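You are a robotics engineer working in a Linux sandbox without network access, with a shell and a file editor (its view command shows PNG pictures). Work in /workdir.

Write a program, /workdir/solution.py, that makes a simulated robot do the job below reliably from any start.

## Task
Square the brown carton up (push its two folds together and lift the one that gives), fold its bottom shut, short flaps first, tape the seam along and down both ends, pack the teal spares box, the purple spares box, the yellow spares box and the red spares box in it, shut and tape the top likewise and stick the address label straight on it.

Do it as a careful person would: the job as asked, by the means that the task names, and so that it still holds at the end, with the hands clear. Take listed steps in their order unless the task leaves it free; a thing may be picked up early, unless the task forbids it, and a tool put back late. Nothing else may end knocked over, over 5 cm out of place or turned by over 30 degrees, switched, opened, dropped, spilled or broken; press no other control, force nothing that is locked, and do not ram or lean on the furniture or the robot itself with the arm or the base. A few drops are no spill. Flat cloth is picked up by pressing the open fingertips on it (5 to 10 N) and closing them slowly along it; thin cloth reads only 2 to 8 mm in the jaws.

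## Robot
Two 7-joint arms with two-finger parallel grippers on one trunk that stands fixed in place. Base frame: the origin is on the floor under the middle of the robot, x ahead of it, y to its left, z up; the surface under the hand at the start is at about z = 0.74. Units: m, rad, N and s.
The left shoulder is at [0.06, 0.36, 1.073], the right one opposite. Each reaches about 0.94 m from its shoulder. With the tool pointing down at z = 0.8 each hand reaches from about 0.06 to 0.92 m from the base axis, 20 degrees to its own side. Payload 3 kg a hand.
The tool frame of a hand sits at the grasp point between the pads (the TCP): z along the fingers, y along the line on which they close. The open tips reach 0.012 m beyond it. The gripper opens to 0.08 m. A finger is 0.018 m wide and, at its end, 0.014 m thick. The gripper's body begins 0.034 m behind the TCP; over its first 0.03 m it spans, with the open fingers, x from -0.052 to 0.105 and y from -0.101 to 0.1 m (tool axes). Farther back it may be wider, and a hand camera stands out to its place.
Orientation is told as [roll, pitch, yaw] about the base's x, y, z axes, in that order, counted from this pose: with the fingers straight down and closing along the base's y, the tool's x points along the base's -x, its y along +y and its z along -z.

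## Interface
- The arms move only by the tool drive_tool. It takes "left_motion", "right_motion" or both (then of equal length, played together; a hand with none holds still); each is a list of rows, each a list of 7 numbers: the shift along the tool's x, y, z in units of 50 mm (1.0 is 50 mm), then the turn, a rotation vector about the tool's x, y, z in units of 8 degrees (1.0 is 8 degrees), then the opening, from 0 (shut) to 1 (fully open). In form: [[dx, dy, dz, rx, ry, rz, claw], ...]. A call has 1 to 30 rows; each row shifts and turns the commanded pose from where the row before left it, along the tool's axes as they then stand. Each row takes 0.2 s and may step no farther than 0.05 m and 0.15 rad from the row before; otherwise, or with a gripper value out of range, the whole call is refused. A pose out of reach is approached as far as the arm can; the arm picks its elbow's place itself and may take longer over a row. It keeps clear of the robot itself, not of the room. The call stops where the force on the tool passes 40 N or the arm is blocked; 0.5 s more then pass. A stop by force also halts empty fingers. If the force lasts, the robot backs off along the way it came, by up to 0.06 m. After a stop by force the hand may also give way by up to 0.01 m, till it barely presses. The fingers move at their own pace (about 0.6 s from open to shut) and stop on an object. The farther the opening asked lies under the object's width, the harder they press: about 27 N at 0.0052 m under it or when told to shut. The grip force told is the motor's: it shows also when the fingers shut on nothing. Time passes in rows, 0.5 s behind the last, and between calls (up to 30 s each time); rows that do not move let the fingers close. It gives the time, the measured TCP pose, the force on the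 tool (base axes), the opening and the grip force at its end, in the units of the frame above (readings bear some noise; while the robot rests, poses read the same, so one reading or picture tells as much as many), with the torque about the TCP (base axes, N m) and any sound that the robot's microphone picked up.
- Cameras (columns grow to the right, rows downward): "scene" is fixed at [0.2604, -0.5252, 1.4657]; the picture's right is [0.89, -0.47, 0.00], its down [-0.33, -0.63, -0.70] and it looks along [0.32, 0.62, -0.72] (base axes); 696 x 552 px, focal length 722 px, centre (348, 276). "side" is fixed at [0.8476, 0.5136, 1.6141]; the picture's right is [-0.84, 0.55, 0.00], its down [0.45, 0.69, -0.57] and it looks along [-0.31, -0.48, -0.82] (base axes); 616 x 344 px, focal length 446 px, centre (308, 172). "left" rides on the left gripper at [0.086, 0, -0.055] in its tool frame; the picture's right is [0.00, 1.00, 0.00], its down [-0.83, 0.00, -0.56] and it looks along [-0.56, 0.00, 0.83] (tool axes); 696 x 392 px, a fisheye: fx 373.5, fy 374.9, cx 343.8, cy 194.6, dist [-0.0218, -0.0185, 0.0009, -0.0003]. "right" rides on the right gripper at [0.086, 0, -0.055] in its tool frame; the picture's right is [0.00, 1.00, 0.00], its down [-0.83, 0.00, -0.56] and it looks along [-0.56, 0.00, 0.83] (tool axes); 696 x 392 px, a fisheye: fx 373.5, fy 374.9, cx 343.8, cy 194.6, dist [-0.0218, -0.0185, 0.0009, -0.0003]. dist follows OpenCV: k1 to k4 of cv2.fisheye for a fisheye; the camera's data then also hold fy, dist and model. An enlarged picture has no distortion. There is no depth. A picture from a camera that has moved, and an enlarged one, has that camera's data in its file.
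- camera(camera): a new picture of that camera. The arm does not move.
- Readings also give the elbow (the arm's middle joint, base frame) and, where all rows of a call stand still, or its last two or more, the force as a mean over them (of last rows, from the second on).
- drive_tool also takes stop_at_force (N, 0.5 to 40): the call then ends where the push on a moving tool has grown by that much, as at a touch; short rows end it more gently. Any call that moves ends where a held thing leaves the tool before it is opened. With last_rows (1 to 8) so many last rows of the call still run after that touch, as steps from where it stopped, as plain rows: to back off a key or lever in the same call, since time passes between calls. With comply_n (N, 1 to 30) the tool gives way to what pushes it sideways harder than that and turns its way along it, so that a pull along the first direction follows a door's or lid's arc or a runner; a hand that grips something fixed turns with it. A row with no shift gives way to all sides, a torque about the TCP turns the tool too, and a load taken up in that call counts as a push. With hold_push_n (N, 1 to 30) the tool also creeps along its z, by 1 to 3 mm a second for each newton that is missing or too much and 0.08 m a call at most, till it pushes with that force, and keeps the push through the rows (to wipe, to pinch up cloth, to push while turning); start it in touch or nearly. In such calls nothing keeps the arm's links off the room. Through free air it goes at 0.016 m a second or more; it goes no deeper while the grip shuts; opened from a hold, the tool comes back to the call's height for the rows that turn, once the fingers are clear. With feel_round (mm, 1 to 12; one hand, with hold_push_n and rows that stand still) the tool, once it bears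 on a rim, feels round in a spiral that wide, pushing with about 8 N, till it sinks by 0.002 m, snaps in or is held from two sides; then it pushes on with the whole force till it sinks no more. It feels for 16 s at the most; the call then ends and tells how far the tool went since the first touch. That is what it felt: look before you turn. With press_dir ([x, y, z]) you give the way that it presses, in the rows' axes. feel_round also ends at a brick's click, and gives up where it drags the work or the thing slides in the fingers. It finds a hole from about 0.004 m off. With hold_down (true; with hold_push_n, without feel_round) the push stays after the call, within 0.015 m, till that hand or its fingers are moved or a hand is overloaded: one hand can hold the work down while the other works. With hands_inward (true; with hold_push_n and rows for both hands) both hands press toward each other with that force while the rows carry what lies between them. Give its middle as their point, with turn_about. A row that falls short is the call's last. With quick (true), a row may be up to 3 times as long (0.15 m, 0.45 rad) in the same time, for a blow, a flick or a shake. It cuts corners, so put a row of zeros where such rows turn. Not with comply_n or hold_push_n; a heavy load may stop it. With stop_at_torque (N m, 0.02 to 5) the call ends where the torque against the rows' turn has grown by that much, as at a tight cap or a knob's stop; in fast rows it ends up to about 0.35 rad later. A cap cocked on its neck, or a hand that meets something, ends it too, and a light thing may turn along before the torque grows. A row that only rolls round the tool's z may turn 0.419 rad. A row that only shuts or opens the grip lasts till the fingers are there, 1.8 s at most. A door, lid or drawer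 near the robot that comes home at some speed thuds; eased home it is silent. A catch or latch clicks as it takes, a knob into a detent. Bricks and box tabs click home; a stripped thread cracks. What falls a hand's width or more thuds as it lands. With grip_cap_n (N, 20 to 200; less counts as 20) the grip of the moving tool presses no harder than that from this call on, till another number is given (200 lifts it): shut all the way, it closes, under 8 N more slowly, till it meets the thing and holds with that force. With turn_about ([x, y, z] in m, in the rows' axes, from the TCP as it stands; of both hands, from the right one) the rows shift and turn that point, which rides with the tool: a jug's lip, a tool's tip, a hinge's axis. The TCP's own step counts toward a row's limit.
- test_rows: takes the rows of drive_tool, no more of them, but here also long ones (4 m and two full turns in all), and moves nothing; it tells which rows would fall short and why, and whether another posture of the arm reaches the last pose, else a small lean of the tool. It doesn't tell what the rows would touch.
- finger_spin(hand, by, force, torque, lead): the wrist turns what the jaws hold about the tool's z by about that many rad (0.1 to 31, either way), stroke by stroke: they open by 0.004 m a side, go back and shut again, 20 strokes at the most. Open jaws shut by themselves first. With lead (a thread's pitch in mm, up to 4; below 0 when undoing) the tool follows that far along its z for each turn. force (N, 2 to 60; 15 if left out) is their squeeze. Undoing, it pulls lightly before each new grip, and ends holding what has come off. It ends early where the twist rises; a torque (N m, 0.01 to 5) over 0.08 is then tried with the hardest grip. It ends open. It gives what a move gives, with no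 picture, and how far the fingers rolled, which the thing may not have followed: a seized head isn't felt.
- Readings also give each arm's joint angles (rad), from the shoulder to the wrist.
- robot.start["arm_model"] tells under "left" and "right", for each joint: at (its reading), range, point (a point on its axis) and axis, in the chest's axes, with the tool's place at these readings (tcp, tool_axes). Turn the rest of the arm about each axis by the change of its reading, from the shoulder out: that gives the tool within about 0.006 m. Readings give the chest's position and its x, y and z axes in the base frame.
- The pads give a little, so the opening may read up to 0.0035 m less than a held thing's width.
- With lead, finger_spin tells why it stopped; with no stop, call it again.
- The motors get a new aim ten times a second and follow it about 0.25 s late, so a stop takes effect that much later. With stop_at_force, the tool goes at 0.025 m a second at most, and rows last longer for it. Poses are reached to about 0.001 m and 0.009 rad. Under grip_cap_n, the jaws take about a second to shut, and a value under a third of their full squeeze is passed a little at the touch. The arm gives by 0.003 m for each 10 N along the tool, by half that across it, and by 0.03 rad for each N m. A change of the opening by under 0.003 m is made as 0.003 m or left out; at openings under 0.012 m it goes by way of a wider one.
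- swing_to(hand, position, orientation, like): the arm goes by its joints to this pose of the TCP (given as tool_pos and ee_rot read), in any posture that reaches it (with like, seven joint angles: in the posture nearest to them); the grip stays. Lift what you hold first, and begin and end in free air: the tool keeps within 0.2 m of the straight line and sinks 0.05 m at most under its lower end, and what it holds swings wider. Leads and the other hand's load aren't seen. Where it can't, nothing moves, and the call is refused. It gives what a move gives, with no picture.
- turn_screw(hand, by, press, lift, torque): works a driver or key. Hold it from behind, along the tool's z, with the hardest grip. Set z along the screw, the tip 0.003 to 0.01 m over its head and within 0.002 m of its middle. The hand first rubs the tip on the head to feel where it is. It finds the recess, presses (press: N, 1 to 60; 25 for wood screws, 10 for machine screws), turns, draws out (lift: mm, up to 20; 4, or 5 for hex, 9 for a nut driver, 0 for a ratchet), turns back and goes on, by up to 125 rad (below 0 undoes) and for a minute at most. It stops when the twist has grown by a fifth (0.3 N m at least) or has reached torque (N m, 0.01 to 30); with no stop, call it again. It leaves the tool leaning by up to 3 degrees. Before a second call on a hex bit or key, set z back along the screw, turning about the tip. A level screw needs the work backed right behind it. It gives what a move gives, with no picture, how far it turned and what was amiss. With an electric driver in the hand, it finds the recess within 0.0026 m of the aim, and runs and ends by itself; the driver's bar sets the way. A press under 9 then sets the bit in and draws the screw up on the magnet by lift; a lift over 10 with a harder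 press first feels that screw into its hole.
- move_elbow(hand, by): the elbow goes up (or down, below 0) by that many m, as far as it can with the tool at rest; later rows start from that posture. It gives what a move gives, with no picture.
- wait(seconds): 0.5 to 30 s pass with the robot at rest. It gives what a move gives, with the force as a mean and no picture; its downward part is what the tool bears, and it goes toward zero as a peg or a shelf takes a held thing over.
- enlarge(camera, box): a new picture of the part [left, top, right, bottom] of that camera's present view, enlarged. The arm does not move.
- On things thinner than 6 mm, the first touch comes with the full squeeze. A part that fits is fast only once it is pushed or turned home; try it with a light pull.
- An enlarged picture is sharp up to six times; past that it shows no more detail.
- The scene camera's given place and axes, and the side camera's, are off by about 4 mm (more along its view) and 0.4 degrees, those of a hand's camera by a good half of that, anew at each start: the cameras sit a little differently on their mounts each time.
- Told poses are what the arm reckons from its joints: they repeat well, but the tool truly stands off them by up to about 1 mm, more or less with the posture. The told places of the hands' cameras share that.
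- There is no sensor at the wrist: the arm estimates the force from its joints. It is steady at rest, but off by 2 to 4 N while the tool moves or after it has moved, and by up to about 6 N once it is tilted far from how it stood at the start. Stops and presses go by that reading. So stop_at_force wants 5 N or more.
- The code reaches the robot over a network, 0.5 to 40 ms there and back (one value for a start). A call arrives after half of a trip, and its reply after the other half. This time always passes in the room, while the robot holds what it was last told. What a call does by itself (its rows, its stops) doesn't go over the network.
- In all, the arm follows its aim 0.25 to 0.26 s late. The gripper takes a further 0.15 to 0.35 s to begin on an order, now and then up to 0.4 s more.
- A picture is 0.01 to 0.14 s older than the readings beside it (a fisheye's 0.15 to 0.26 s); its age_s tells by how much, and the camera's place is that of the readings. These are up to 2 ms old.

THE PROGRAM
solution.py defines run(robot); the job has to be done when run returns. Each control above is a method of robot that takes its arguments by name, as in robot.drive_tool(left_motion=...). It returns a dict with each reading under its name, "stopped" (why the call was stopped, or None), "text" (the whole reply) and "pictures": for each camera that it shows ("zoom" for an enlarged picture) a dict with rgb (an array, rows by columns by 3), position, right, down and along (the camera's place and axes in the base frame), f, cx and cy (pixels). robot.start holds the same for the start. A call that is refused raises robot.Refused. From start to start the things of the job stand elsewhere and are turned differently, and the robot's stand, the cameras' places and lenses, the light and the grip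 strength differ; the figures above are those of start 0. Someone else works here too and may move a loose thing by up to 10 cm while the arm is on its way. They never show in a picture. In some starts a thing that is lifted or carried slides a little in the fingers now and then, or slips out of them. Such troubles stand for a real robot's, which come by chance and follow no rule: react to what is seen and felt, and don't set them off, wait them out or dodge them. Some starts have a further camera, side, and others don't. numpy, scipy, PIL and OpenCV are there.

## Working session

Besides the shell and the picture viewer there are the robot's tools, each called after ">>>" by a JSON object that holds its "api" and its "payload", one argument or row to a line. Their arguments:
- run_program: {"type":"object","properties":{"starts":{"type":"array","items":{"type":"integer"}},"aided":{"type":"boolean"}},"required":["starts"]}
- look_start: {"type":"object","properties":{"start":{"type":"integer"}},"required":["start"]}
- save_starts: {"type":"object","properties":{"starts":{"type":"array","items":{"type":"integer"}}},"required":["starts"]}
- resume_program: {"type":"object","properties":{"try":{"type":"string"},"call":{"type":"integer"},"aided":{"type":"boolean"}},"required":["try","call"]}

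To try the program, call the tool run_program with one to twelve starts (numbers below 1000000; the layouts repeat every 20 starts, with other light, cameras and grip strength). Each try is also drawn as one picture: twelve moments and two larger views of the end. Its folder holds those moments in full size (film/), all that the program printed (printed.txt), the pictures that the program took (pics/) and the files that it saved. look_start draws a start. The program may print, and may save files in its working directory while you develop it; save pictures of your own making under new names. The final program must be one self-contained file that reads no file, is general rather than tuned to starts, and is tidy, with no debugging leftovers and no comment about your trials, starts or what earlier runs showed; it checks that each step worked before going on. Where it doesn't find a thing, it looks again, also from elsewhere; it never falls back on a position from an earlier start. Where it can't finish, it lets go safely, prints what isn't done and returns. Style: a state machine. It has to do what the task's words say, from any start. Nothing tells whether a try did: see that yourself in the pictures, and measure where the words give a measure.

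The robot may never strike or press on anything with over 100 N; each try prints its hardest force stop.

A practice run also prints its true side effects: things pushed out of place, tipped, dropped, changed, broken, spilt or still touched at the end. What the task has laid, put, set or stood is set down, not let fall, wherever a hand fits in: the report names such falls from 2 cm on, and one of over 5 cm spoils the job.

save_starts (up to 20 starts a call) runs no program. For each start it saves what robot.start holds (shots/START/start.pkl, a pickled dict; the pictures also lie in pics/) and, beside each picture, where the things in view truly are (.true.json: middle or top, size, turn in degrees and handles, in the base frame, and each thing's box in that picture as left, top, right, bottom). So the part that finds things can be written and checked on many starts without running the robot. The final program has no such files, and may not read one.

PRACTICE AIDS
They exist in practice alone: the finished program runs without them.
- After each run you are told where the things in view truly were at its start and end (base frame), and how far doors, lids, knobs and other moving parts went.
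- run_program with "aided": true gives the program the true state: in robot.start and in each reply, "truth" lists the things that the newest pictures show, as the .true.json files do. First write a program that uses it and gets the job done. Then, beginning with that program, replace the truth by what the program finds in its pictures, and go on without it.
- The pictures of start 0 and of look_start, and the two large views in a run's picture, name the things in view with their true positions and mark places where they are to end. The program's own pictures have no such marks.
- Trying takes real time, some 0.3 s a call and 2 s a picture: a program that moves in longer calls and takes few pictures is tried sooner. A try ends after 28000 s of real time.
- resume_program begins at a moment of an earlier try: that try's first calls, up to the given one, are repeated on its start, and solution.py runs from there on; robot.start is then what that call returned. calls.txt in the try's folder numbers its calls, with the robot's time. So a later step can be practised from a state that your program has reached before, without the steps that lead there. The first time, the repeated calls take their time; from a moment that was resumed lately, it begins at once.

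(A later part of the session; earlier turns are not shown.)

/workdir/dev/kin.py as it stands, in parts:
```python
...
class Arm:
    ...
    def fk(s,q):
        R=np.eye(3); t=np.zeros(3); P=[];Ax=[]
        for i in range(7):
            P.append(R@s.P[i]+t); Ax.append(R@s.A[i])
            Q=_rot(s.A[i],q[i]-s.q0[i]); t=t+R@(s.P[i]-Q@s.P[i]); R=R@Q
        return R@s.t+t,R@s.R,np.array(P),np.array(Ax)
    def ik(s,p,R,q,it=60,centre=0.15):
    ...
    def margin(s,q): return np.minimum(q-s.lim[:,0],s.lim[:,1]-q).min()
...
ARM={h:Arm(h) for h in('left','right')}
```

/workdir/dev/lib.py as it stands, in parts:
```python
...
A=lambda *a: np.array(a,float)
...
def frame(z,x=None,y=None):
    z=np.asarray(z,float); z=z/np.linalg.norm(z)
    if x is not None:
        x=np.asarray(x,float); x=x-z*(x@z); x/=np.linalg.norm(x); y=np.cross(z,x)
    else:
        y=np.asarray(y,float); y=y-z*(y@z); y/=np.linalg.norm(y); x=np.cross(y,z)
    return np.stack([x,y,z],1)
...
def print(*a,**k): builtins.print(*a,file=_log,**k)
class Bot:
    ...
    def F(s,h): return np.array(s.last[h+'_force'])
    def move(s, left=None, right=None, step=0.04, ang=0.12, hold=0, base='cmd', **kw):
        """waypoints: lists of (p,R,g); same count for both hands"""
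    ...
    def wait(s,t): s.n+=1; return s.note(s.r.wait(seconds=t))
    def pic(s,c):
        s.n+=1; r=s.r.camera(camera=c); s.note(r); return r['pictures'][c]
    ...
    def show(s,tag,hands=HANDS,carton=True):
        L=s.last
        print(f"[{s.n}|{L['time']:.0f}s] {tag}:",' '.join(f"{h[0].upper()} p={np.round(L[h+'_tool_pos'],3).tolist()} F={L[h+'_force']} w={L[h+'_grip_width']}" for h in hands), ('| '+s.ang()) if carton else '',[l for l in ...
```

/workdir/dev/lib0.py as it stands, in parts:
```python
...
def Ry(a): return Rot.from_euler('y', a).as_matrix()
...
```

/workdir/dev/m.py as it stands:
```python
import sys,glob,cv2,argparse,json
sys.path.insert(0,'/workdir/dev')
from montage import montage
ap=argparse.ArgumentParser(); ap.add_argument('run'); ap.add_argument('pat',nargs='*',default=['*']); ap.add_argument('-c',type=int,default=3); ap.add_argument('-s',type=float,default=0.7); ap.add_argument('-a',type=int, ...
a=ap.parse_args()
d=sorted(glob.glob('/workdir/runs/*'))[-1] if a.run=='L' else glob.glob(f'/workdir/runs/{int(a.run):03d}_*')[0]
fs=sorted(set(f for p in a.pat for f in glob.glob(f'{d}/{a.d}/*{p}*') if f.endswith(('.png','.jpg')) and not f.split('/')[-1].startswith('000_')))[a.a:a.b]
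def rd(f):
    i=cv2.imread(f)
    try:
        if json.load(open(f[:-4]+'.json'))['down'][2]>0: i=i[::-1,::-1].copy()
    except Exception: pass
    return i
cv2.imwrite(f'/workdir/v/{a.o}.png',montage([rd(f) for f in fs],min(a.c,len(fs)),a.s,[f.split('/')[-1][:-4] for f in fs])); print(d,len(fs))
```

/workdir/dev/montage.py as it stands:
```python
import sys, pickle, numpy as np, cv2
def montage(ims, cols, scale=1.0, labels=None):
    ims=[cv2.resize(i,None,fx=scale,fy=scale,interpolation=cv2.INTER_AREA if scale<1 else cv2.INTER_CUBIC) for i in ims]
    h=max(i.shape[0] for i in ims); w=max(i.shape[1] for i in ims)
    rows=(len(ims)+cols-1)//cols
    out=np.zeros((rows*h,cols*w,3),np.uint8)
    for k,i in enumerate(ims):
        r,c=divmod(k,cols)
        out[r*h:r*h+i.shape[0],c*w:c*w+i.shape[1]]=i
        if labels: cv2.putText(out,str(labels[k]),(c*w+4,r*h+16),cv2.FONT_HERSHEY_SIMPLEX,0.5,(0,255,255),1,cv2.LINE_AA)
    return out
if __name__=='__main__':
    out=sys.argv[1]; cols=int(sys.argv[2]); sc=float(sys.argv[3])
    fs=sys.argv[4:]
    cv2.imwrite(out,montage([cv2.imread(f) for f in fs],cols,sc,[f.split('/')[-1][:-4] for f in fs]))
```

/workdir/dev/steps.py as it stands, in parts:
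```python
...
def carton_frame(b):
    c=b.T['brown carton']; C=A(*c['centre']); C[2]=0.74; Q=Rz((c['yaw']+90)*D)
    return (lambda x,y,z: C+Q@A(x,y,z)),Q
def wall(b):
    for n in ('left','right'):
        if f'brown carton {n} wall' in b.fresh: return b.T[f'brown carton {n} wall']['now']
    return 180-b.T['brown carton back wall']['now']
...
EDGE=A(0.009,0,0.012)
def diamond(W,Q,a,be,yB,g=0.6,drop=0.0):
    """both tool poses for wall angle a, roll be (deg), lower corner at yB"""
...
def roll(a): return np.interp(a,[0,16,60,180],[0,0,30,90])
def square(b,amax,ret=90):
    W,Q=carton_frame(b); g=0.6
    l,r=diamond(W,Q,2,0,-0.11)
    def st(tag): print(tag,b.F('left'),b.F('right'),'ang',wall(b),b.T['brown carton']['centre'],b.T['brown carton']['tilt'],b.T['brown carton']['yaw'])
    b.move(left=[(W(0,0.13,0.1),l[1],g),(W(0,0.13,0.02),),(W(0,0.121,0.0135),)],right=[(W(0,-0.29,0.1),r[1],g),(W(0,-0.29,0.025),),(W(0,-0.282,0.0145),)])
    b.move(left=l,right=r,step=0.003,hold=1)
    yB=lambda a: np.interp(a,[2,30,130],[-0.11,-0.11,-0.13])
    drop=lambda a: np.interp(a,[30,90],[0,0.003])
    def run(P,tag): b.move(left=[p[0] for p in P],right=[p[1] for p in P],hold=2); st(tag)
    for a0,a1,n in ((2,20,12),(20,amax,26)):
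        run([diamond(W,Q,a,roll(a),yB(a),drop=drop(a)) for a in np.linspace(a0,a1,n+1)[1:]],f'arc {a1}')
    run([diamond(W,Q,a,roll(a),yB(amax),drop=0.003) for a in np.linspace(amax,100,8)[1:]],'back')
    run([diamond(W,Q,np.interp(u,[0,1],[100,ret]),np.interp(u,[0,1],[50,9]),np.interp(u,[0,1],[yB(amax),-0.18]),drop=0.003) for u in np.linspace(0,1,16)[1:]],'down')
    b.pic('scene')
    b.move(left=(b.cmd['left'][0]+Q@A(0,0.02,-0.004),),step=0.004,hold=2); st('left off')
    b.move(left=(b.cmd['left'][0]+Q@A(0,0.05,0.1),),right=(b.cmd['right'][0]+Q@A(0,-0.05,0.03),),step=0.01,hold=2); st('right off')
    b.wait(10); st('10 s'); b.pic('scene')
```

View /workdir/start0/pics/000_scene.png

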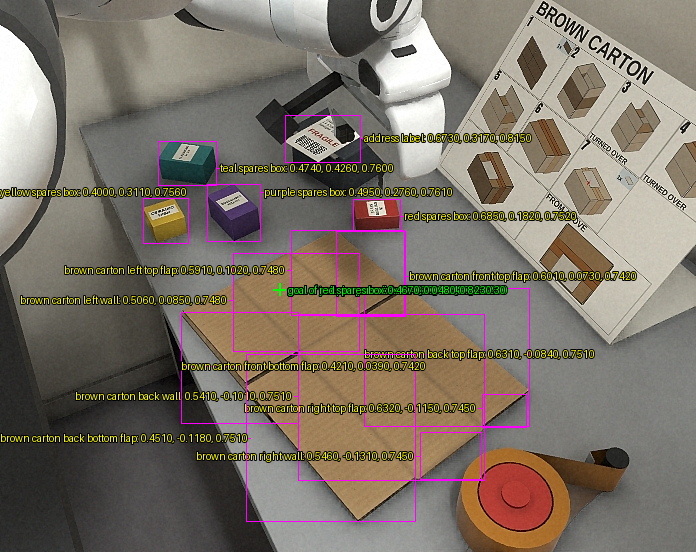

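```bash
cd /workdir; ls runs/014_start19 runs/014_start19/pics; cat runs/014_start19/log.txt; ls runs/002_start0/pics runs/003_start0/pics runs/004_start0/pics; ls v
```

```text
runs/014_start19:
calls.txt
film
film.png
log.txt
pics
printed.txt
solution.py

runs/014_start19/pics:
000_left.json
000_left.png
000_right.json
000_right.png
000_scene.json
000_scene.png
000_side.json
000_side.png
010_scene.json
010_scene.png
016_scene.json
016_scene.png
  off left 0.013 0.01 []
  off right 0.012 0.01 []
arc 20 [-0.9  6.7 -2.7] [ 1.  -7.1  1.2] ang 18.3 [0.574, -0.034, 0.748] 2 -90.0
arc 130 [-1.2  4.8  6.6] [ 1.5 -1.7 -0.5] ang 128.2 [0.574, -0.115, 0.84] 64 -90.0
back [ 1.4 -0.2  2.2] [ 2.4 -0.2  0.1] ang 98.8 [0.574, -0.094, 0.823] 48 -90.0
down [ 0.8 -2.1  3. ] [ 1.4 -0.3  0.7] ang 88.4 [0.574, -0.104, 0.756] 8 -90.0
left off [ 0.3 -2.6  0.9] [ 1.3 -0.7  0.6] ang 80.1 [0.574, -0.085, 0.754] 6 -90.0
right off [ 0.2 -2.4  1. ] [1.2 0.  0.5] ang 64.2 [0.573, -0.081, 0.742] 0 -90.0
10 s [ 0.2 -2.3  0.9] [1.3 0.  0.4] ang 64.2 [0.573, -0.081, 0.742] 0 -90.0
runs/002_start0/pics:
000_left.json
000_left.png
000_right.json
000_right.png
000_scene.json
000_scene.png
000_side.json
000_side.png
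002_right.json
002_right.png
003_zoom.json
003_zoom.png
004_side.json
004_side.png
007_right.json
007_right.png
009_left.json
009_left.png

runs/003_start0/pics:
000_left.json
000_left.png
000_right.json
000_right.png
000_scene.json
000_scene.png
000_side.json
000_side.png
002_right.json
002_right.png
003_zoom.json
003_zoom.png
004_zoom.json
004_zoom.png
006_right.json
006_right.png
010_right.json
010_right.png
011_zoom.json
011_zoom.png
016_right.json
016_right.png
018_left.json
018_left.png

runs/004_start0/pics:
000_left.json
000_left.png
000_right.json
000_right.png
000_scene.json
000_scene.png
000_side.json
000_side.png
002_right.json
002_right.png
003_zoom.json
003_zoom.png
005_right.json
005_right.png
006_zoom.json
006_zoom.png
010_right.json
010_right.png
011_zoom.json
011_zoom.png
013_right.json
013_right.png
014_zoom.json
014_zoom.png
019_right.json
019_right.png
020_zoom.json
020_zoom.png
023_right.json
023_right.png
024_zoom.json
024_zoom.png
m.png
```

View /workdir/runs/003_start0/pics/003_zoom.png

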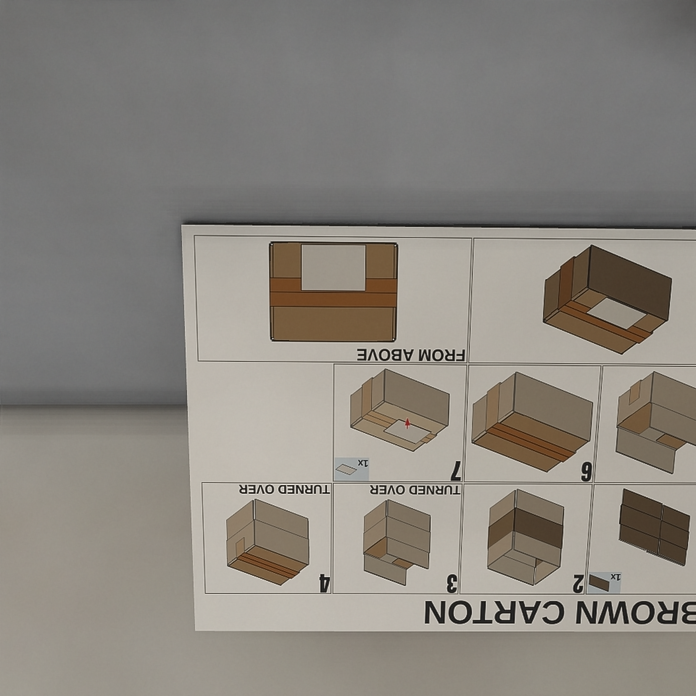

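```bash
cd /workdir; python3 - <<'E'
import json
d=json.load(open('shots/19/pics/000_scene.true.json'))
print(type(d))
for t in (d if isinstance(d,list) else d.get('things',d)): print(t)
E
cat runs/014_start19/calls.txt; cat runs/014_start19/printed.txt
```

```text
<class 'dict'>
{'name': 'brown carton', 'centre': [0.573, -0.035, 0.742], 'size': [0.22, 0.101, 0.004], 'yaw': -90.0, 'tilt': 0, 'foot_top_z': [0.74, 0.743]}
{'name': 'teal spares box', 'centre': [0.604, 0.352, 0.76], 'size': [0.05, 0.075, 0.04], 'yaw': 169.0, 'tilt': 0, 'foot_top_z': [0.74, 0.78], 'box': [433, 175, 474, 214]}
{'name': 'brown carton inside', 'top': [0.528, -0.035, 0.823], 'size': [0.208, 0.148], 'yaw': -90.0}
{'name': 'purple spares box', 'centre': [0.569, 0.201, 0.761], 'size': [0.046, 0.07, 0.042], 'yaw': 141.0, 'tilt': 0, 'foot_top_z': [0.74, 0.782], 'box': [382, 208, 418, 239]}
{'name': 'yellow spares box', 'centre': [0.436, 0.169, 0.756], 'size': [0.048, 0.048, 0.032], 'yaw': 78.0, 'tilt': 0, 'foot_top_z': [0.74, 0.772], 'box': [331, 187, 360, 218]}
{'name': 'red spares box', 'centre': [0.763, 0.076, 0.752], 'size': [0.04, 0.065, 0.025], 'yaw': 166.0, 'tilt': 0, 'foot_top_z': [0.74, 0.765], 'box': [416, 296, 455, 331]}
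{'name': 'address label', 'centre': [0.73, 0.215, 0.815], 'size': [0.076, 0.114, 0.0], 'yaw': -90.0, 'tilt': 0, 'foot_top_z': [0.814, 0.816], 'box': [434, 218, 503, 271]}
{'name': 'brown carton back wall', 'centre': [0.573, -0.195, 0.751], 'moves': 'turns', 'axis': [-1.0, 0.0, 0.0], 'pivot': [0.573, -0.305, 0.749], 'now': 178.0, 'shut_open': [90.0, 0.0], 'box': [205, 294, 328, 406]}
{'name': 'brown carton back top flap', 'centre': [0.664, -0.195, 0.751], 'handles': [[0.697, -0.195, 0.751]], 'moves': 'turns', 'axis': [0.0, 1.0, 0.0], 'pivot': [0.624, -0.195, 0.751], 'now': 0.0, 'shut_open': [90.0, 0.0], 'box': [243, 326, 358, 436]}
{'name': 'brown carton back bottom flap', 'centre': [0.482, -0.195, 0.751], 'handles': [[0.449, -0.231, 0.751]], 'moves': 'turns', 'axis': [0.0, -1.0, 0.0], 'pivot': [0.522, -0.195, 0.751], 'now': 0.0, 'shut_open': [90.0, 0.0], 'box': [180, 280, 290, 368]}
{'name': 'brown carton front top flap', 'centre': [0.664, -0.035, 0.742], 'handles': [[0.697, -0.035, 0.742]], 'moves': 'turns', 'axis': [0.0, -1.0, 0.0], 'pivot': [0.624, -0.035, 0.742], 'now': 0.0, 'shut_open': [90.0, 0.0], 'box': [328, 299, 410, 373]}
{'name': 'brown carton left wall', 'centre': [0.573, -0.005, 0.748], 'moves': 'turns', 'axis': [-1.0, 0.0, 0.0], 'pivot': [0.573, -0.085, 0.749], 'now': 2.0, 'shut_open': [90.0, 0.0], 'box': [293, 250, 380, 323]}
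{'name': 'brown carton left top flap', 'centre': [0.66, -0.005, 0.748], 'handles': [[0.693, -0.005, 0.748]], 'moves': 'turns', 'axis': [0.0, 1.0, -0.03], 'pivot': [0.62, -0.005, 0.748], 'now': 0.0, 'shut_open': [90.0, 0.0], 'box': [328, 276, 409, 348]}
{'name': 'red tape gun', 'centre': [0.604, -0.441, 0.769], 'size': [0.307, 0.125, 0.058], 'yaw': 10.0, 'tilt': 0, 'foot_top_z': [0.74, 0.798], 'handles': [[0.515, -0.474, 0.769]], 'box': [89, 407, 225, 545]}
{'name': 'brown carton front bottom flap', 'centre': [0.482, -0.035, 0.742], 'handles': [[0.449, 0.001, 0.742]], 'moves': 'turns', 'axis': [0.0, 1.0, 0.0], 'pivot': [0.522, -0.035, 0.742], 'now': 0.0, 'shut_open': [90.0, 0.0], 'box': [280, 233, 316, 295]}
{'name': 'brown carton left bottom flap', 'centre': [0.486, -0.005, 0.748], 'handles': [[0.453, -0.031, 0.749]], 'moves': 'turns', 'axis': [0.0, -1.0, 0.03], 'pivot': [0.526, -0.005, 0.748], 'now': 0.0, 'shut_open': [90.0, 0.0], 'box': [282, 232, 345, 295]}
1 4.0 s drive_tool
2 5.9 s drive_tool
3 9.2 s drive_tool
4 15.4 s drive_tool
5 17.7 s drive_tool
6 21.6 s drive_tool
7 21.6 s camera
8 23.8 s drive_tool
9 27.1 s drive_tool
10 37.6 s wait
11 37.7 s camera
```

```bash
cd /workdir; python3 - <<'E'
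s=open('dev/steps.py').read()
s=s.replace("def square(b,amax,ret=90):","def square(b,amax,ret=90,dwell=0):")
s=s.replace("    run([diamond(W,Q,a,roll(a),yB(amax),drop=0.003) for a in np.linspace(amax,100,8)[1:]],'back')","    if dwell: b.wait(dwell); st('dwell')\n    b.pic('scene')\n    run([diamond(W,Q,a,roll(a),yB(amax),drop=0.003) for a in np.linspace(amax,100,int((amax-100)/4)+2)[1:]],'back')")
open('dev/steps.py','w').write(s)
E
cat > solution.py <<'E'
import sys; sys.path.insert(0,'/workdir/dev')
from steps import *
def run(robot):
    b = Bot(robot)
    n=int(os.getcwd().split('start')[-1].split('/')[0].split('_')[0])
    if n==19: square(b,130,dwell=25)
    else: square(b,160)
E
cat > dev/L <<'E'
#!/bin/bash
if [ -z "$1" ]; then cat $(ls -d /workdir/runs/* | tail -1)/log.txt; else for n in "$@"; do d=$(ls -d /workdir/runs/$(printf %03d $n)_*); echo "== $d"; cat $d/log.txt; done; fi
E
```

```text
(no output)
```

>>> {"api": "run_program", "payload": {
  "starts": [19,39],
  "aided": true
}}

```text
start 19: the program ran to its end; ended at 63 s after 13 calls; force stops 0; side effects: none; picture: runs/015_start19/film.png
truly, at the start (base frame, m): brown carton middle [0.573, -0.035, 0.742], turned -90.0 degrees; teal spares box middle [0.604, 0.352, 0.76], turned 169.0 degrees; brown carton inside top [0.528, -0.035, 0.823], turned -90.0 degrees; purple spares box middle [0.569, 0.201, 0.761], turned 141.0 degrees; yellow spares box middle [0.436, 0.169, 0.756], turned 78.0 degrees; red spares box middle [0.763, 0.076, 0.752], turned 166.0 degrees; address label middle [0.73, 0.215, 0.815], turned -90.0 degrees; brown carton back wall middle [0.573, -0.195, 0.751], turned to 178.0 degrees (shut 90.0, open 0.0); brown carton back top flap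 middle [0.664, -0.195, 0.751], turned to 0.0 degrees (shut 90.0, open 0.0); brown carton back bottom flap middle [0.482, -0.195, 0.751], turned to 0.0 degrees (shut 90.0, open 0.0); brown carton front top flap middle [0.664, -0.035, 0.742], turned to 0.0 degrees (shut 90.0, open 0.0); brown carton left wall middle [0.573, -0.005, 0.748], turned to 2.0 degrees (shut 90.0, open 0.0); brown carton left top flap middle [0.66, -0.005, 0.748], turned to 0.0 degrees (shut 90.0, open 0.0); red tape gun middle [0.604, -0.441, 0.769], turned 10.0 degrees; brown carton front bottom flap middle [0.482, -0.035, 0.742], turned to 0.0 degrees (shut 90.0, open 0.0); brown carton left bottom flap middle [0.486, -0.005, 0.748], turned to 0.0 degrees (shut 90.0, open 0.0)
truly, at the end (base frame, m): brown carton middle [0.573, -0.103, 0.742], turned -90.0 degrees; teal spares box middle [0.604, 0.352, 0.76], turned 169.0 degrees; brown carton inside top [0.529, -0.103, 0.823], turned -90.0 degrees; purple spares box middle [0.569, 0.201, 0.761], turned 141.0 degrees; yellow spares box middle [0.436, 0.169, 0.756], turned 78.0 degrees; red spares box middle [0.763, 0.076, 0.752], turned 166.0 degrees; address label middle [0.73, 0.215, 0.815], turned -90.0 degrees; brown carton left wall middle [0.573, -0.002, 0.823], turned to 82.0 degrees (shut 90.0, open 0.0); brown carton left bottom flap middle [0.486, -0.002, 0.823], turned to 0.0 degrees (shut 90.0, open 0.0); brown carton left top flap middle [0.661, -0.002, 0.823], turned to 0.0 degrees (shut 90.0, open 0.0); brown carton right wall middle [0.573, -0.226, 0.823], turned to 82.0 degrees (shut 90.0, open 0.0); brown carton right top flap middle [0.66, -0.226, 0.822], turned to -0.0 degrees (shut 90.0, open 0.0); brown carton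 right bottom flap middle [0.485, -0.225, 0.822], turned to -0.0 degrees (shut 90.0, open 0.0); brown carton back wall middle [0.573, -0.125, 0.904], turned to 98.0 degrees (shut 90.0, open 0.0); brown carton back top flap middle [0.665, -0.125, 0.904], turned to 0.0 degrees (shut 90.0, open 0.0); brown carton back bottom flap middle [0.482, -0.125, 0.904], turned to 0.0 degrees (shut 90.0, open 0.0)
truly, parts that move: brown carton back wall turns from 90 (shut) to 0 (open) degrees: 178 at the start, 51.3 to 178 on the way, 98 at the end; brown carton back top flap turns from 90 (shut) to 0 (open) degrees: 0 at the start, 0 to 0 on the way, 0 at the end; brown carton back bottom flap turns from 90 (shut) to 0 (open) degrees: 0 at the start, 0 to 0 on the way, 0 at the end; brown carton front top flap turns from 90 (shut) to 0 (open) degrees: 0 at the start, 0 to 0 on the way, -0 at the end; brown carton left wall turns from 90 (shut) to 0 (open) degrees: 2 at the start, 2 to 128.7 on the way, 82 at the end; brown carton left top flap turns from 90 (shut) to 0 (open) degrees: 0 at the start, 0 to 0 on the way, 0 at the end; brown carton front bottom flap turns from 90 (shut) to 0 (open) degrees: 0 at the start, 0 to 0 on the way, -0 at the end; brown carton left bottom flap turns from 90 (shut) to 0 (open) degrees: 0 at the start, 0 to 0 on the way, 0 at the end

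start 39: the program ran to its end; ended at 33 s after 12 calls; force stops 3, the hardest at 54 N; side effects: none; picture: runs/015_start39/film.png
truly, at the start (base frame, m): brown carton middle [0.573, -0.035, 0.742], turned -90.0 degrees; teal spares box middle [0.604, 0.352, 0.76], turned 169.0 degrees; brown carton inside top [0.528, -0.035, 0.823], turned -90.0 degrees; purple spares box middle [0.569, 0.201, 0.761], turned 141.0 degrees; yellow spares box middle [0.436, 0.169, 0.756], turned 78.0 degrees; red spares box middle [0.763, 0.076, 0.752], turned 166.0 degrees; address label middle [0.73, 0.215, 0.815], turned -90.0 degrees; brown carton back wall middle [0.573, -0.195, 0.751], turned to 178.0 degrees (shut 90.0, open 0.0); brown carton back bottom flap middle [0.482, -0.195, 0.751], turned to 0.0 degrees (shut 90.0, open 0.0); brown carton right wall middle [0.573, -0.225, 0.745], turned to 2.0 degrees (shut 90.0, open 0.0); brown carton right bottom flap middle [0.486, -0.225, 0.745], turned to -0.0 degrees (shut 90.0, open 0.0); brown carton back top flap middle [0.664, -0.195, 0.751], turned to 0.0 degrees (shut 90.0, open 0.0); brown carton right top flap middle [0.66, -0.225, 0.745], turned to -0.0 degrees (shut 90.0, open 0.0); brown carton front bottom flap middle [0.482, -0.035, 0.742], turned to 0.0 degrees (shut 90.0, open 0.0); brown carton left wall middle [0.573, -0.005, 0.748], turned to 2.0 degrees (shut 90.0, open 0.0); brown carton left bottom flap middle [0.486, -0.005, 0.748], turned to 0.0 degrees (shut 90.0, open 0.0)
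truly, at the end (base frame, m): brown carton middle [0.582, -0.07, 0.846], turned -89.0 degrees; teal spares box middle [0.604, 0.352, 0.76], turned 169.0 degrees; brown carton inside top [0.538, -0.147, 0.874], turned -89.0 degrees; purple spares box middle [0.569, 0.201, 0.761], turned 141.0 degrees; yellow spares box middle [0.436, 0.169, 0.756], turned 78.0 degrees; red spares box middle [0.763, 0.076, 0.752], turned 166.0 degrees; address label middle [0.73, 0.215, 0.815], turned -90.0 degrees; brown carton back wall middle [0.584, -0.233, 0.848], turned to 109.9 degrees (shut 90.0, open 0.0); brown carton back bottom flap middle [0.492, -0.234, 0.848], turned to -0.0 degrees (shut 90.0, open 0.0); brown carton back top flap middle [0.675, -0.232, 0.848], turned to -0.0 degrees (shut 90.0, open 0.0); brown carton left wall middle [0.583, -0.114, 0.952], turned to 70.1 degrees (shut 90.0, open 0.0); brown carton left top flap middle [0.67, -0.113, 0.952], turned to 0.0 degrees (shut 90.0, open 0.0); brown carton left bottom flap middle [0.495, -0.115, 0.952], turned to 0.0 degrees (shut 90.0, open 0.0); red tape gun middle [0.604, -0.441, 0.769], turned 10.0 degrees; brown carton right bottom flap middle [0.496, -0.189, 0.742], turned to 0.5 degrees (shut 90.0, open 0.0); brown carton front top flap middle [0.674, -0.069, 0.846], turned to 0.0 degrees (shut 90.0, open 0.0)
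truly, parts that move: brown carton back wall turns from 90 (shut) to 0 (open) degrees: 178 at the start, 45 to 178 on the way, 109.9 at the end; brown carton back bottom flap turns from 90 (shut) to 0 (open) degrees: 0 at the start, 0 to 0 on the way, -0 at the end; brown carton right wall turns from 90 (shut) to 0 (open) degrees: 2 at the start, 2 to 129.5 on the way, 129.5 at the end; brown carton right bottom flap turns from 90 (shut) to 0 (open) degrees: -0 at the start, -0 to 0.5 on the way, 0.5 at the end; brown carton back top flap turns from 90 (shut) to 0 (open) degrees: 0 at the start, 0 to 0 on the way, -0 at the end; brown carton right top flap turns from 90 (shut) to 0 (open) degrees: -0 at the start, -0 to -0 on the way, -0 at the end; brown carton front bottom flap turns from 90 (shut) to 0 (open) degrees: 0 at the start, 0 to 0 on the way, 0 at the end; brown carton left wall turns from 90 (shut) to 0 (open) degrees: 2 at the start, 2 to 135 on the way, 70.1 at the end
```

```bash
cd /workdir; dev/L 15 16
```

```text
== /workdir/runs/015_start19
/workdir/runs/015_start39
  off left 0.013 0.02 []
  off right 0.013 0.01 []
arc 20 [ 1.1 10.4 -2.8] [-1.3 -7.7 -1.1] ang 19.6 [0.573, -0.034, 0.746] 2 -90.0
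STOP stopped in row 26 (left hand): the force on the tool passed its limit at 54 N (the reading
arc 160 [1.  2.  8.3] [ 0.2 -3.2  2.4] ang 129.5 [0.58, -0.1, 0.851] 84 -91.0
STOP stopped in row 2 (left hand): the force on the tool passed its limit at 40 N (the readings
back [0.6 1.6 3.4] [ 1.2 -0.7  0.2] ang 135.0 [0.581, -0.101, 0.851] 87 -90.0
STOP stopped in row 4 (left hand): the force on the tool passed its limit at 52 N (the readings
down [1.5 3.7 5.4] [ 2.2 -0.6  2.1] ang 114.5 [0.582, -0.083, 0.85] 78 -88.0
left off [ 2.4 -0.2  5.2] [1.5 1.  1.4] ang 72.6 [0.582, -0.074, 0.848] 73 -89.0
right off [ 0.9 -1.3  0.4] [0.1 1.7 0.1] ang 70.1 [0.582, -0.07, 0.846] 70 -89.0
10 s [ 1.1 -1.4  0.2] [0.1 1.6 0. ] ang 70.1 [0.582, -0.07, 0.846] 70 -89.0
== cat: /workdir/runs/015_start19: Is a directory
ls: cannot access '/workdir/runs/016_*': No such file or directory
cat: /log.txt: No such file or directory
```

```bash
cd /workdir; cat > dev/L <<'E'
#!/bin/bash
n=${1:-$(ls /workdir/runs | tail -1 | cut -c1-3)}; n=$(printf %03d $((10#$n)))
for d in /workdir/runs/${n}_*; do echo "== $d"; cat $d/log.txt; done
E
cat > /tmp/k1.py <<'E'
import sys; sys.path.insert(0,'/workdir/dev')
from lib import *
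from kin import ARM
print(ARM['left'].lim.T, ARM['right'].lim.T)
def path(h,poses,q=None):
    a=ARM[h]; q=a.q0.copy() if q is None else q; p0,R0_,_,_=a.fk(q)
    # interpolate from home
    p,R=poses[0]; rv=Rot.from_matrix(R0_.T@R).as_rotvec()
    for u in np.linspace(0,1,15): q,e=a.ik(p0+(p-p0)*u,R0_@Rot.from_rotvec(rv*u).as_matrix(),q,it=20)
    out=[]
    for p,R in poses:
        q,e=a.ik(p,R,q,it=30); out.append((round(a.margin(q),2),round(e,3),int(np.argmin(np.minimum(q-a.lim[:,0],a.lim[:,1]-q)))+1))
    return out,q
if __name__=='__main__':
  for tau,cam in ((30,1),(45,-1),(30,-1)):
    for h,s in (('left',1),('right',-1)):
        n=A(0,-s,0); z=n*np.cos(tau*D)+A(0,0,-1)*np.sin(tau*D); R=frame(z,x=A(0,0,cam))
        P=[(A(0.55,-0.08+s*0.09,0.88),Ry(a*D)@R) for a in range(-75,76,15)]
        o,q=path(h,P); print(tau,cam,h,[x[0] if x[1]<0.003 else 'X' for x in o],[x[2] for x in o])
E
python3 /tmp/k1.py
```

```text
[[-2.8623 -1.7279 -2.8623  0.1047 -2.8623 -0.576  -3.6477]
 [ 2.8623  1.7279  2.8623  3.0369  2.8623  3.1241  2.0769]] [[-2.8623 -1.7279 -2.8623  0.1047 -2.8623 -0.576  -3.6477]
 [ 2.8623  1.7279  2.8623  3.0369  2.8623  3.1241  2.0769]]
30 1 left [np.float64(0.43), np.float64(0.51), np.float64(0.67), np.float64(0.83), np.float64(0.86), np.float64(0.89), np.float64(0.94), np.float64(0.78), np.float64(0.54), np.float64(0.33), np.float64(0.13)] [5, 5, 5, 4, 4, 4, 4, 7, 7, 7, 7]
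30 1 right [np.float64(0.56), np.float64(0.58), np.float64(0.61), np.float64(0.64), np.float64(0.69), np.float64(0.74), np.float64(0.82), np.float64(0.88), np.float64(0.65), np.float64(0.44), np.float64(0.25)] [4, 4, 4, 4, 4, 4, 4, 7, 7, 7, 7]
45 -1 left ['X', 'X', np.float64(0.23), np.float64(0.47), np.float64(0.63), np.float64(0.56), np.float64(0.55), np.float64(0.58), np.float64(0.61), np.float64(0.62), np.float64(0.6)] [2, 2, 5, 2, 6, 2, 2, 2, 2, 2, 2]
45 -1 right ['X', np.float64(0.02), np.float64(0.27), np.float64(0.57), np.float64(0.57), np.float64(0.58), np.float64(0.63), np.float64(0.68), np.float64(0.71), np.float64(0.71), np.float64(0.68)] [2, 2, 2, 6, 2, 2, 2, 2, 2, 2, 2]
30 -1 left ['X', 'X', 'X', 'X', 'X', 'X', 'X', 'X', 'X', 'X', 'X'] [1, 1, 1, 1, 1, 1, 1, 1, 1, 1, 1]
30 -1 right ['X', np.float64(0.16), np.float64(0.26), np.float64(0.33), np.float64(0.42), np.float64(0.51), np.float64(0.61), np.float64(0.69), np.float64(0.74), np.float64(0.76), np.float64(0.74)] [2, 2, 2, 2, 2, 2, 2, 2, 2, 2, 2]
```

```bash
cd /workdir; cat >> dev/steps.py <<'E'

def square2(b,amax=131,dwell=45):
    W,Q=carton_frame(b); g=0.6
    l,r=diamond(W,Q,2,0,-0.11)
    def st(tag): print(tag,b.F('left'),b.F('right'),'ang',wall(b),b.T['brown carton']['centre'],b.T['brown carton']['tilt'],b.T['brown carton']['yaw'])
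    b.move(left=[(W(0,0.13,0.1),l[1],g),(W(0,0.13,0.02),),(W(0,0.121,0.0135),)],right=[(W(0,-0.29,0.1),r[1],g),(W(0,-0.29,0.025),),(W(0,-0.282,0.0145),)])
    b.move(left=l,right=r,step=0.003,hold=1)
    yB=lambda a: np.interp(a,[2,30,130],[-0.11,-0.11,-0.08])
    drop=lambda a: np.interp(a,[30,90],[0,0.003])
    def run(P,tag): b.move(left=[p[0] for p in P],right=[p[1] for p in P],hold=2); st(tag)
    for a0,a1,n in ((2,20,12),(20,amax,26)):
        run([diamond(W,Q,a,roll(a),yB(a),drop=drop(a)) for a in np.linspace(a0,a1,n+1)[1:]],f'arc {a1}')
    while dwell>0: b.wait(min(dwell,30)); dwell-=30
    P=[]
    for u in np.linspace(0,1,26)[1:]:
        a=np.interp(u,[0,0.4,1],[amax,108,95]); ar=np.interp(u,[0,0.4,1],[amax/2,45,10])
        P.append(diamond(W,Q,a,a-ar,np.interp(u,[0,1],[-0.08,0.03]),drop=0.003))
    run(P,'down')
    b.pic('scene')
    b.move(right=(b.cmd['right'][0]+Q@A(0,-0.02,-0.004),),step=0.004,hold=2); st('right off')
    b.move(right=(b.cmd['right'][0]+Q@A(0,-0.03,0.1),),left=(b.cmd['left'][0]+Q@A(0,0.05,0.01),),step=0.01,hold=2); st('left off')
    b.pic('scene'); b.show('sq')

TAU=28*D
def wall_grip(P,Q,half,swing,g=1.0):
    """both poses with the fingertips on walls at P +- half along Q's y"""
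    out=[]
    for s in (1,-1):
        R=Q@Ry(swing)@frame(A(0,-s*np.cos(TAU),-np.sin(TAU)),x=A(0,0,1))
        out.append((P+Q@A(0,s*half,0)-R@EDGE,R,g))
    return out
def carton_mid(b):
    """middle and axes of the tube from truth of walls"""
    T=b.T; f=A(*T['brown carton']['centre'])
    k='brown carton back wall'; return (f+A(*T[k]['centre']))/2
def turn(b,P,yaw,s0,P1,yaw1=0.0,lift=0.06,pre=0.0035):
    Q=Rz(yaw); s0=s0*D
    l,r=wall_grip(P,Q,0.082+0.03,s0)
    b.move(left=[(l[0]+A(0,0.02,0.04),l[1],1.0),l],right=[(r[0]+A(0,-0.02,0.04),r[1],1.0),r])
    l,r=wall_grip(P,Q,0.082+0.004,s0); b.move(left=l,right=r,step=0.01,hold=2); b.show('near')
    l,r=wall_grip(P,Q,0.082-pre,s0); b.move(left=l,right=r,step=0.002,hold=2); b.show('squeezed'); b.pic('scene')
    top=max(P[2],P1[2])+lift; L=[]
    Pa=A(P[0],P[1],top); Pb=A(P1[0],P1[1],top)
    L.append(wall_grip(Pa,Q,0.082-pre,s0))
    for u in np.linspace(0,1,16)[1:]: L.append(wall_grip(Pa+(Pb-Pa)*u,Rz(yaw+(yaw1-yaw)*u),0.082-pre,s0+u*90*D))
    L.append(wall_grip(P1+A(0,0,0.006),Rz(yaw1),0.082-pre,s0+90*D))
    b.move(left=[p[0] for p in L],right=[p[1] for p in L],step=0.015,hold=2); b.show('turned'); b.pic('scene')
    l,r=wall_grip(P1,Rz(yaw1),0.082-pre,s0+90*D); b.move(left=l,right=r,step=0.002,hold=2); b.show('down')
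    l,r=wall_grip(P1,Rz(yaw1),0.082+0.03,s0+90*D); b.move(left=l,right=r,step=0.008,hold=1); b.show('off'); b.pic('scene')
E
cat > solution.py <<'E'
import sys; sys.path.insert(0,'/workdir/dev')
from steps import *
def run(robot):
    b = Bot(robot)
    square2(b)
    P=carton_mid(b); print(P); P[2]=0.74+0.125
    turn(b,P,(b.T['brown carton']['yaw']+90)*D,-45,A(0.53,-0.08,0.74+0.131))
    for k,t in b.T.items():
        if 'carton' in k: print(k in b.fresh,{a:v for a,v in t.items() if a not in('box','moves','shut_open','handles')})
E
```

```text
(no output)
```

>>> {"api": "run_program", "payload": {
  "starts": [19],
  "aided": true
}}

```text
start 19: the program ran to its end; ended at 88 s after 20 calls; force stops 0; side effects: spares left is still touched; picture: runs/016_start19/film.png
truly, at the start (base frame, m): brown carton middle [0.573, -0.035, 0.742], turned -90.0 degrees; teal spares box middle [0.604, 0.352, 0.76], turned 169.0 degrees; brown carton inside top [0.528, -0.035, 0.823], turned -90.0 degrees; purple spares box middle [0.569, 0.201, 0.761], turned 141.0 degrees; yellow spares box middle [0.436, 0.169, 0.756], turned 78.0 degrees; red spares box middle [0.763, 0.076, 0.752], turned 166.0 degrees; address label middle [0.73, 0.215, 0.815], turned -90.0 degrees; brown carton back wall middle [0.573, -0.195, 0.751], turned to 178.0 degrees (shut 90.0, open 0.0); brown carton back top flap middle [0.664, -0.195, 0.751], turned to 0.0 degrees (shut 90.0, open 0.0); brown carton back bottom flap middle [0.482, -0.195, 0.751], turned to 0.0 degrees (shut 90.0, open 0.0); brown carton front top flap middle [0.664, -0.035, 0.742], turned to 0.0 degrees (shut 90.0, open 0.0); brown carton left wall middle [0.573, -0.005, 0.748], turned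 to 2.0 degrees (shut 90.0, open 0.0); brown carton left top flap middle [0.66, -0.005, 0.748], turned to 0.0 degrees (shut 90.0, open 0.0); red tape gun middle [0.604, -0.441, 0.769], turned 10.0 degrees; brown carton front bottom flap middle [0.482, -0.035, 0.742], turned to 0.0 degrees (shut 90.0, open 0.0); brown carton left bottom flap middle [0.486, -0.005, 0.748], turned to 0.0 degrees (shut 90.0, open 0.0)
truly, at the end (base frame, m): brown carton middle [0.579, 0.047, 0.758], turned -89.0 degrees; teal spares box middle [0.604, 0.352, 0.76], turned 169.0 degrees; brown carton inside top [0.535, 0.034, 0.839], turned -89.0 degrees; purple spares box middle [0.569, 0.201, 0.761], turned 141.0 degrees; yellow spares box middle [0.436, 0.17, 0.756], turned 78.0 degrees; red spares box middle [0.763, 0.076, 0.752], turned 166.0 degrees; address label middle [0.73, 0.215, 0.815], turned -90.0 degrees; brown carton left bottom flap middle [0.491, 0.079, 0.805], turned to -0.0 degrees (shut 90.0, open 0.0); brown carton left wall middle [0.579, 0.08, 0.805], turned to 28.2 degrees (shut 90.0, open 0.0); brown carton front bottom flap middle [0.488, 0.045, 0.759], turned to 1.3 degrees (shut 90.0, open 0.0); brown carton back bottom flap middle [0.491, -0.106, 0.816], turned to 0.1 degrees (shut 90.0, open 0.0); brown carton right bottom flap middle [0.495, -0.14, 0.77], turned to 1.1 degrees (shut 90.0, open 0.0); brown carton back wall middle [0.582, -0.104, 0.816], turned to 151.8 degrees (shut 90.0, open 0.0); brown carton right wall middle [0.582, -0.139, 0.769], turned to 28.2 degrees (shut 90.0, open 0.0); brown carton left top flap middle [0.666, 0.082, 0.805], turned to -0.8 degrees (shut 90.0, open 0.0); brown carton front top flap middle [0.671, 0.048, 0.758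], turned to 0.8 degrees (shut 90.0, open 0.0)
truly, parts that move: brown carton back wall turns from 90 (shut) to 0 (open) degrees: 178 at the start, 49.7 to 178 on the way, 151.8 at the end; brown carton back top flap turns from 90 (shut) to 0 (open) degrees: 0 at the start, 0 to 0 on the way, 0 at the end; brown carton back bottom flap turns from 90 (shut) to 0 (open) degrees: 0 at the start, -0.2 to 0.1 on the way, 0.1 at the end; brown carton front top flap turns from 90 (shut) to 0 (open) degrees: 0 at the start, 0 to 1.3 on the way, 0.8 at the end; brown carton left wall turns from 90 (shut) to 0 (open) degrees: 2 at the start, 2 to 130.3 on the way, 28.2 at the end; brown carton left top flap turns from 90 (shut) to 0 (open) degrees: 0 at the start, -4.2 to 0 on the way, -0.8 at the end; brown carton front bottom flap turns from 90 (shut) to 0 (open) degrees: 0 at the start, 0 to 1.3 on the way, 1.3 at the end; brown carton left bottom flap turns from 90 (shut) to 0 (open) degrees: 0 at the start, -0.3 to 0.3 on the way, -0 at the end
```

```bash
cd /workdir; dev/L; python3 dev/m.py L scene -c 3 -s 0.7
```

```text
== /workdir/runs/016_start19
  off left 0.013 0.01 []
  off right 0.012 0.01 []
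arc 20 [-0.9  6.7 -2.7] [ 1.  -7.1  1.2] ang 18.3 [0.574, -0.034, 0.748] 2 -90.0
arc 131 [-0.9  1.8 -0.2] [ 1.8 -1.1  0. ] ang 130.3 [0.574, -0.071, 0.838] 62 -90.0
down [-1.   1.7  2.4] [ 2.7 -1.8  0.9] ang 90.5 [0.573, -0.006, 0.85] 77 -90.0
right off [-0.3  0.9  2.7] [0.8 7.2 9.4] ang 86.5 [0.573, -0.006, 0.85] 77 -90.0
left off [-1.1 -2.   0. ] [1.8 0.6 0. ] ang 58.9 [0.573, 0.064, 0.779] 20 -88.0
[11|73s] sq: L p=[0.573, 0.075, 0.979] F=[-1.1, -2.0, 0.0] w=0.048 R p=[0.573, -0.229, 0.857] F=[1.8, 0.6, 0.0] w=0.048 | rw=58.9 lw=58.9 bw=121.1 lb=0 rb=-0 fb? bb=0 lt=0 rt=-0 ft? bt=0 C=[0.573, 0.064, 0.779] yaw -88.0 tilt 20 
[0.575 0.001 0.831]
[13|77s] near: L p=[0.573, 0.102, 0.863] F=[0.7, -1.9, 1.2] w=0.08 R p=[0.58, -0.099, 0.864] F=[2.3, -0.1, 1.8] w=0.08 | rw=25.4 lw=25.4 bw=154.6 lb=0.3 rb=1.1 fb=1 bb=0.1 lt=-0.7 rt? ft? bt=0 C=[0.58, 0.047, 0.765] yaw -89.0 tilt 12 
[14|79s] squeezed: L p=[0.573, 0.094, 0.864] F=[0.5, -1.8, 1.1] w=0.08 R p=[0.58, -0.091, 0.864] F=[1.0, 0.1, 1.8] w=0.08 | rw=24.9 lw=24.9 bw=155.1 lb=0.3 rb=1.1 fb=1 bb=0.1 lt=-0.7 rt? ft? bt=0 C=[0.58, 0.047, 0.765] yaw -89.0 tilt 12 
[16|85s] turned: L p=[0.528, 0.013, 0.875] F=[-0.5, -3.2, 4.1] w=0.08 R p=[0.528, -0.172, 0.876] F=[1.0, 1.9, 1.7] w=0.08 | rw? lw=25.4 bw=154.6 lb=0.1 rb? fb=1.3 bb=0.1 lt=-0.8 rt=-0 ft=0.9 bt=0 C=[0.579, 0.047, 0.758] yaw -89.0 tilt 8 
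[18|86s] down: L p=[0.528, 0.013, 0.869] F=[-0.3, -3.2, 4.4] w=0.08 R p=[0.528, -0.172, 0.87] F=[2.6, 2.1, 1.1] w=0.08 | rw? lw=22.6 bw=157.4 lb=-0 rb? fb=1.3 bb=0.1 lt=-0.8 rt=-0 ft=0.8 bt=0 C=[0.579, 0.047, 0.757] yaw -89.0 tilt 8 
[19|88s] off: L p=[0.528, 0.046, 0.87] F=[0.4, -2.8, 3.6] w=0.08 R p=[0.528, -0.205, 0.87] F=[1.5, 2.0, 1.5] w=0.08 | rw? lw=28.2 bw=151.8 lb=-0 rb? fb=1.3 bb=0.1 lt=-0.8 rt=-0 ft=0.8 bt=0 C=[0.579, 0.047, 0.758] yaw -89.0 tilt 8 
True {'name': 'brown carton', 'centre': [0.579, 0.047, 0.758], 'size': [0.22, 0.101, 0.004], 'yaw': -89.0, 'tilt': 8, 'foot_top_z': [0.74, 0.776]}
True {'name': 'brown carton inside', 'top': [0.535, 0.034, 0.839], 'size': [0.208, 0.148], 'yaw': -89.0}
True {'name': 'brown carton back wall', 'centre': [0.582, -0.104, 0.816], 'axis': [-1.0, -0.02, 0.0], 'pivot': [0.584, -0.213, 0.798], 'now': 151.8}
True {'name': 'brown carton back top flap', 'centre': [0.673, -0.103, 0.816], 'axis': [-0.02, 0.99, 0.15], 'pivot': [0.633, -0.104, 0.816], 'now': 0.0}
True {'name': 'brown carton back bottom flap', 'centre': [0.491, -0.106, 0.816], 'axis': [0.02, -0.99, -0.15], 'pivot': [0.531, -0.105, 0.816], 'now': 0.1}
True {'name': 'brown carton front top flap', 'centre': [0.671, 0.048, 0.758], 'axis': [0.02, -0.99, -0.15], 'pivot': [0.63, 0.047, 0.758], 'now': 0.8}
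True {'name': 'brown carton left wall', 'centre': [0.579, 0.08, 0.805], 'axis': [-1.0, -0.02, 0.0], 'pivot': [0.58, 0.005, 0.83], 'now': 28.2}
True {'name': 'brown carton left top flap', 'centre': [0.666, 0.082, 0.805], 'axis': [-0.02, 0.94, -0.34], 'pivot': [0.625, 0.081, 0.805], 'now': -0.8}
True {'name': 'brown carton front bottom flap', 'centre': [0.488, 0.045, 0.759], 'axis': [-0.02, 0.99, 0.15], 'pivot': [0.529, 0.046, 0.758], 'now': 1.3}
True {'name': 'brown carton left bottom flap', 'centre': [0.491, 0.079, 0.805], 'axis': [0.02, -0.94, 0.34], 'pivot': [0.532, 0.08, 0.805], 'now': -0.0}
False {'name': 'brown carton right wall', 'centre': [0.584, -0.139, 0.759], 'axis': [-1.0, -0.02, 0.0], 'pivot': [0.583, -0.06, 0.743], 'now': 24.9}
True {'name': 'brown carton right top flap', 'centre': [0.67, -0.137, 0.769], 'axis': [0.02, -0.94, 0.34], 'pivot': [0.629, -0.138, 0.769], 'now': -0.0}
False {'name': 'brown carton right bottom flap', 'centre': [0.497, -0.141, 0.76], 'axis': [-0.02, 0.98, -0.22], 'pivot': [0.538, -0.14, 0.759], 'now': 1.1}
/workdir/runs/016_start19 5
```

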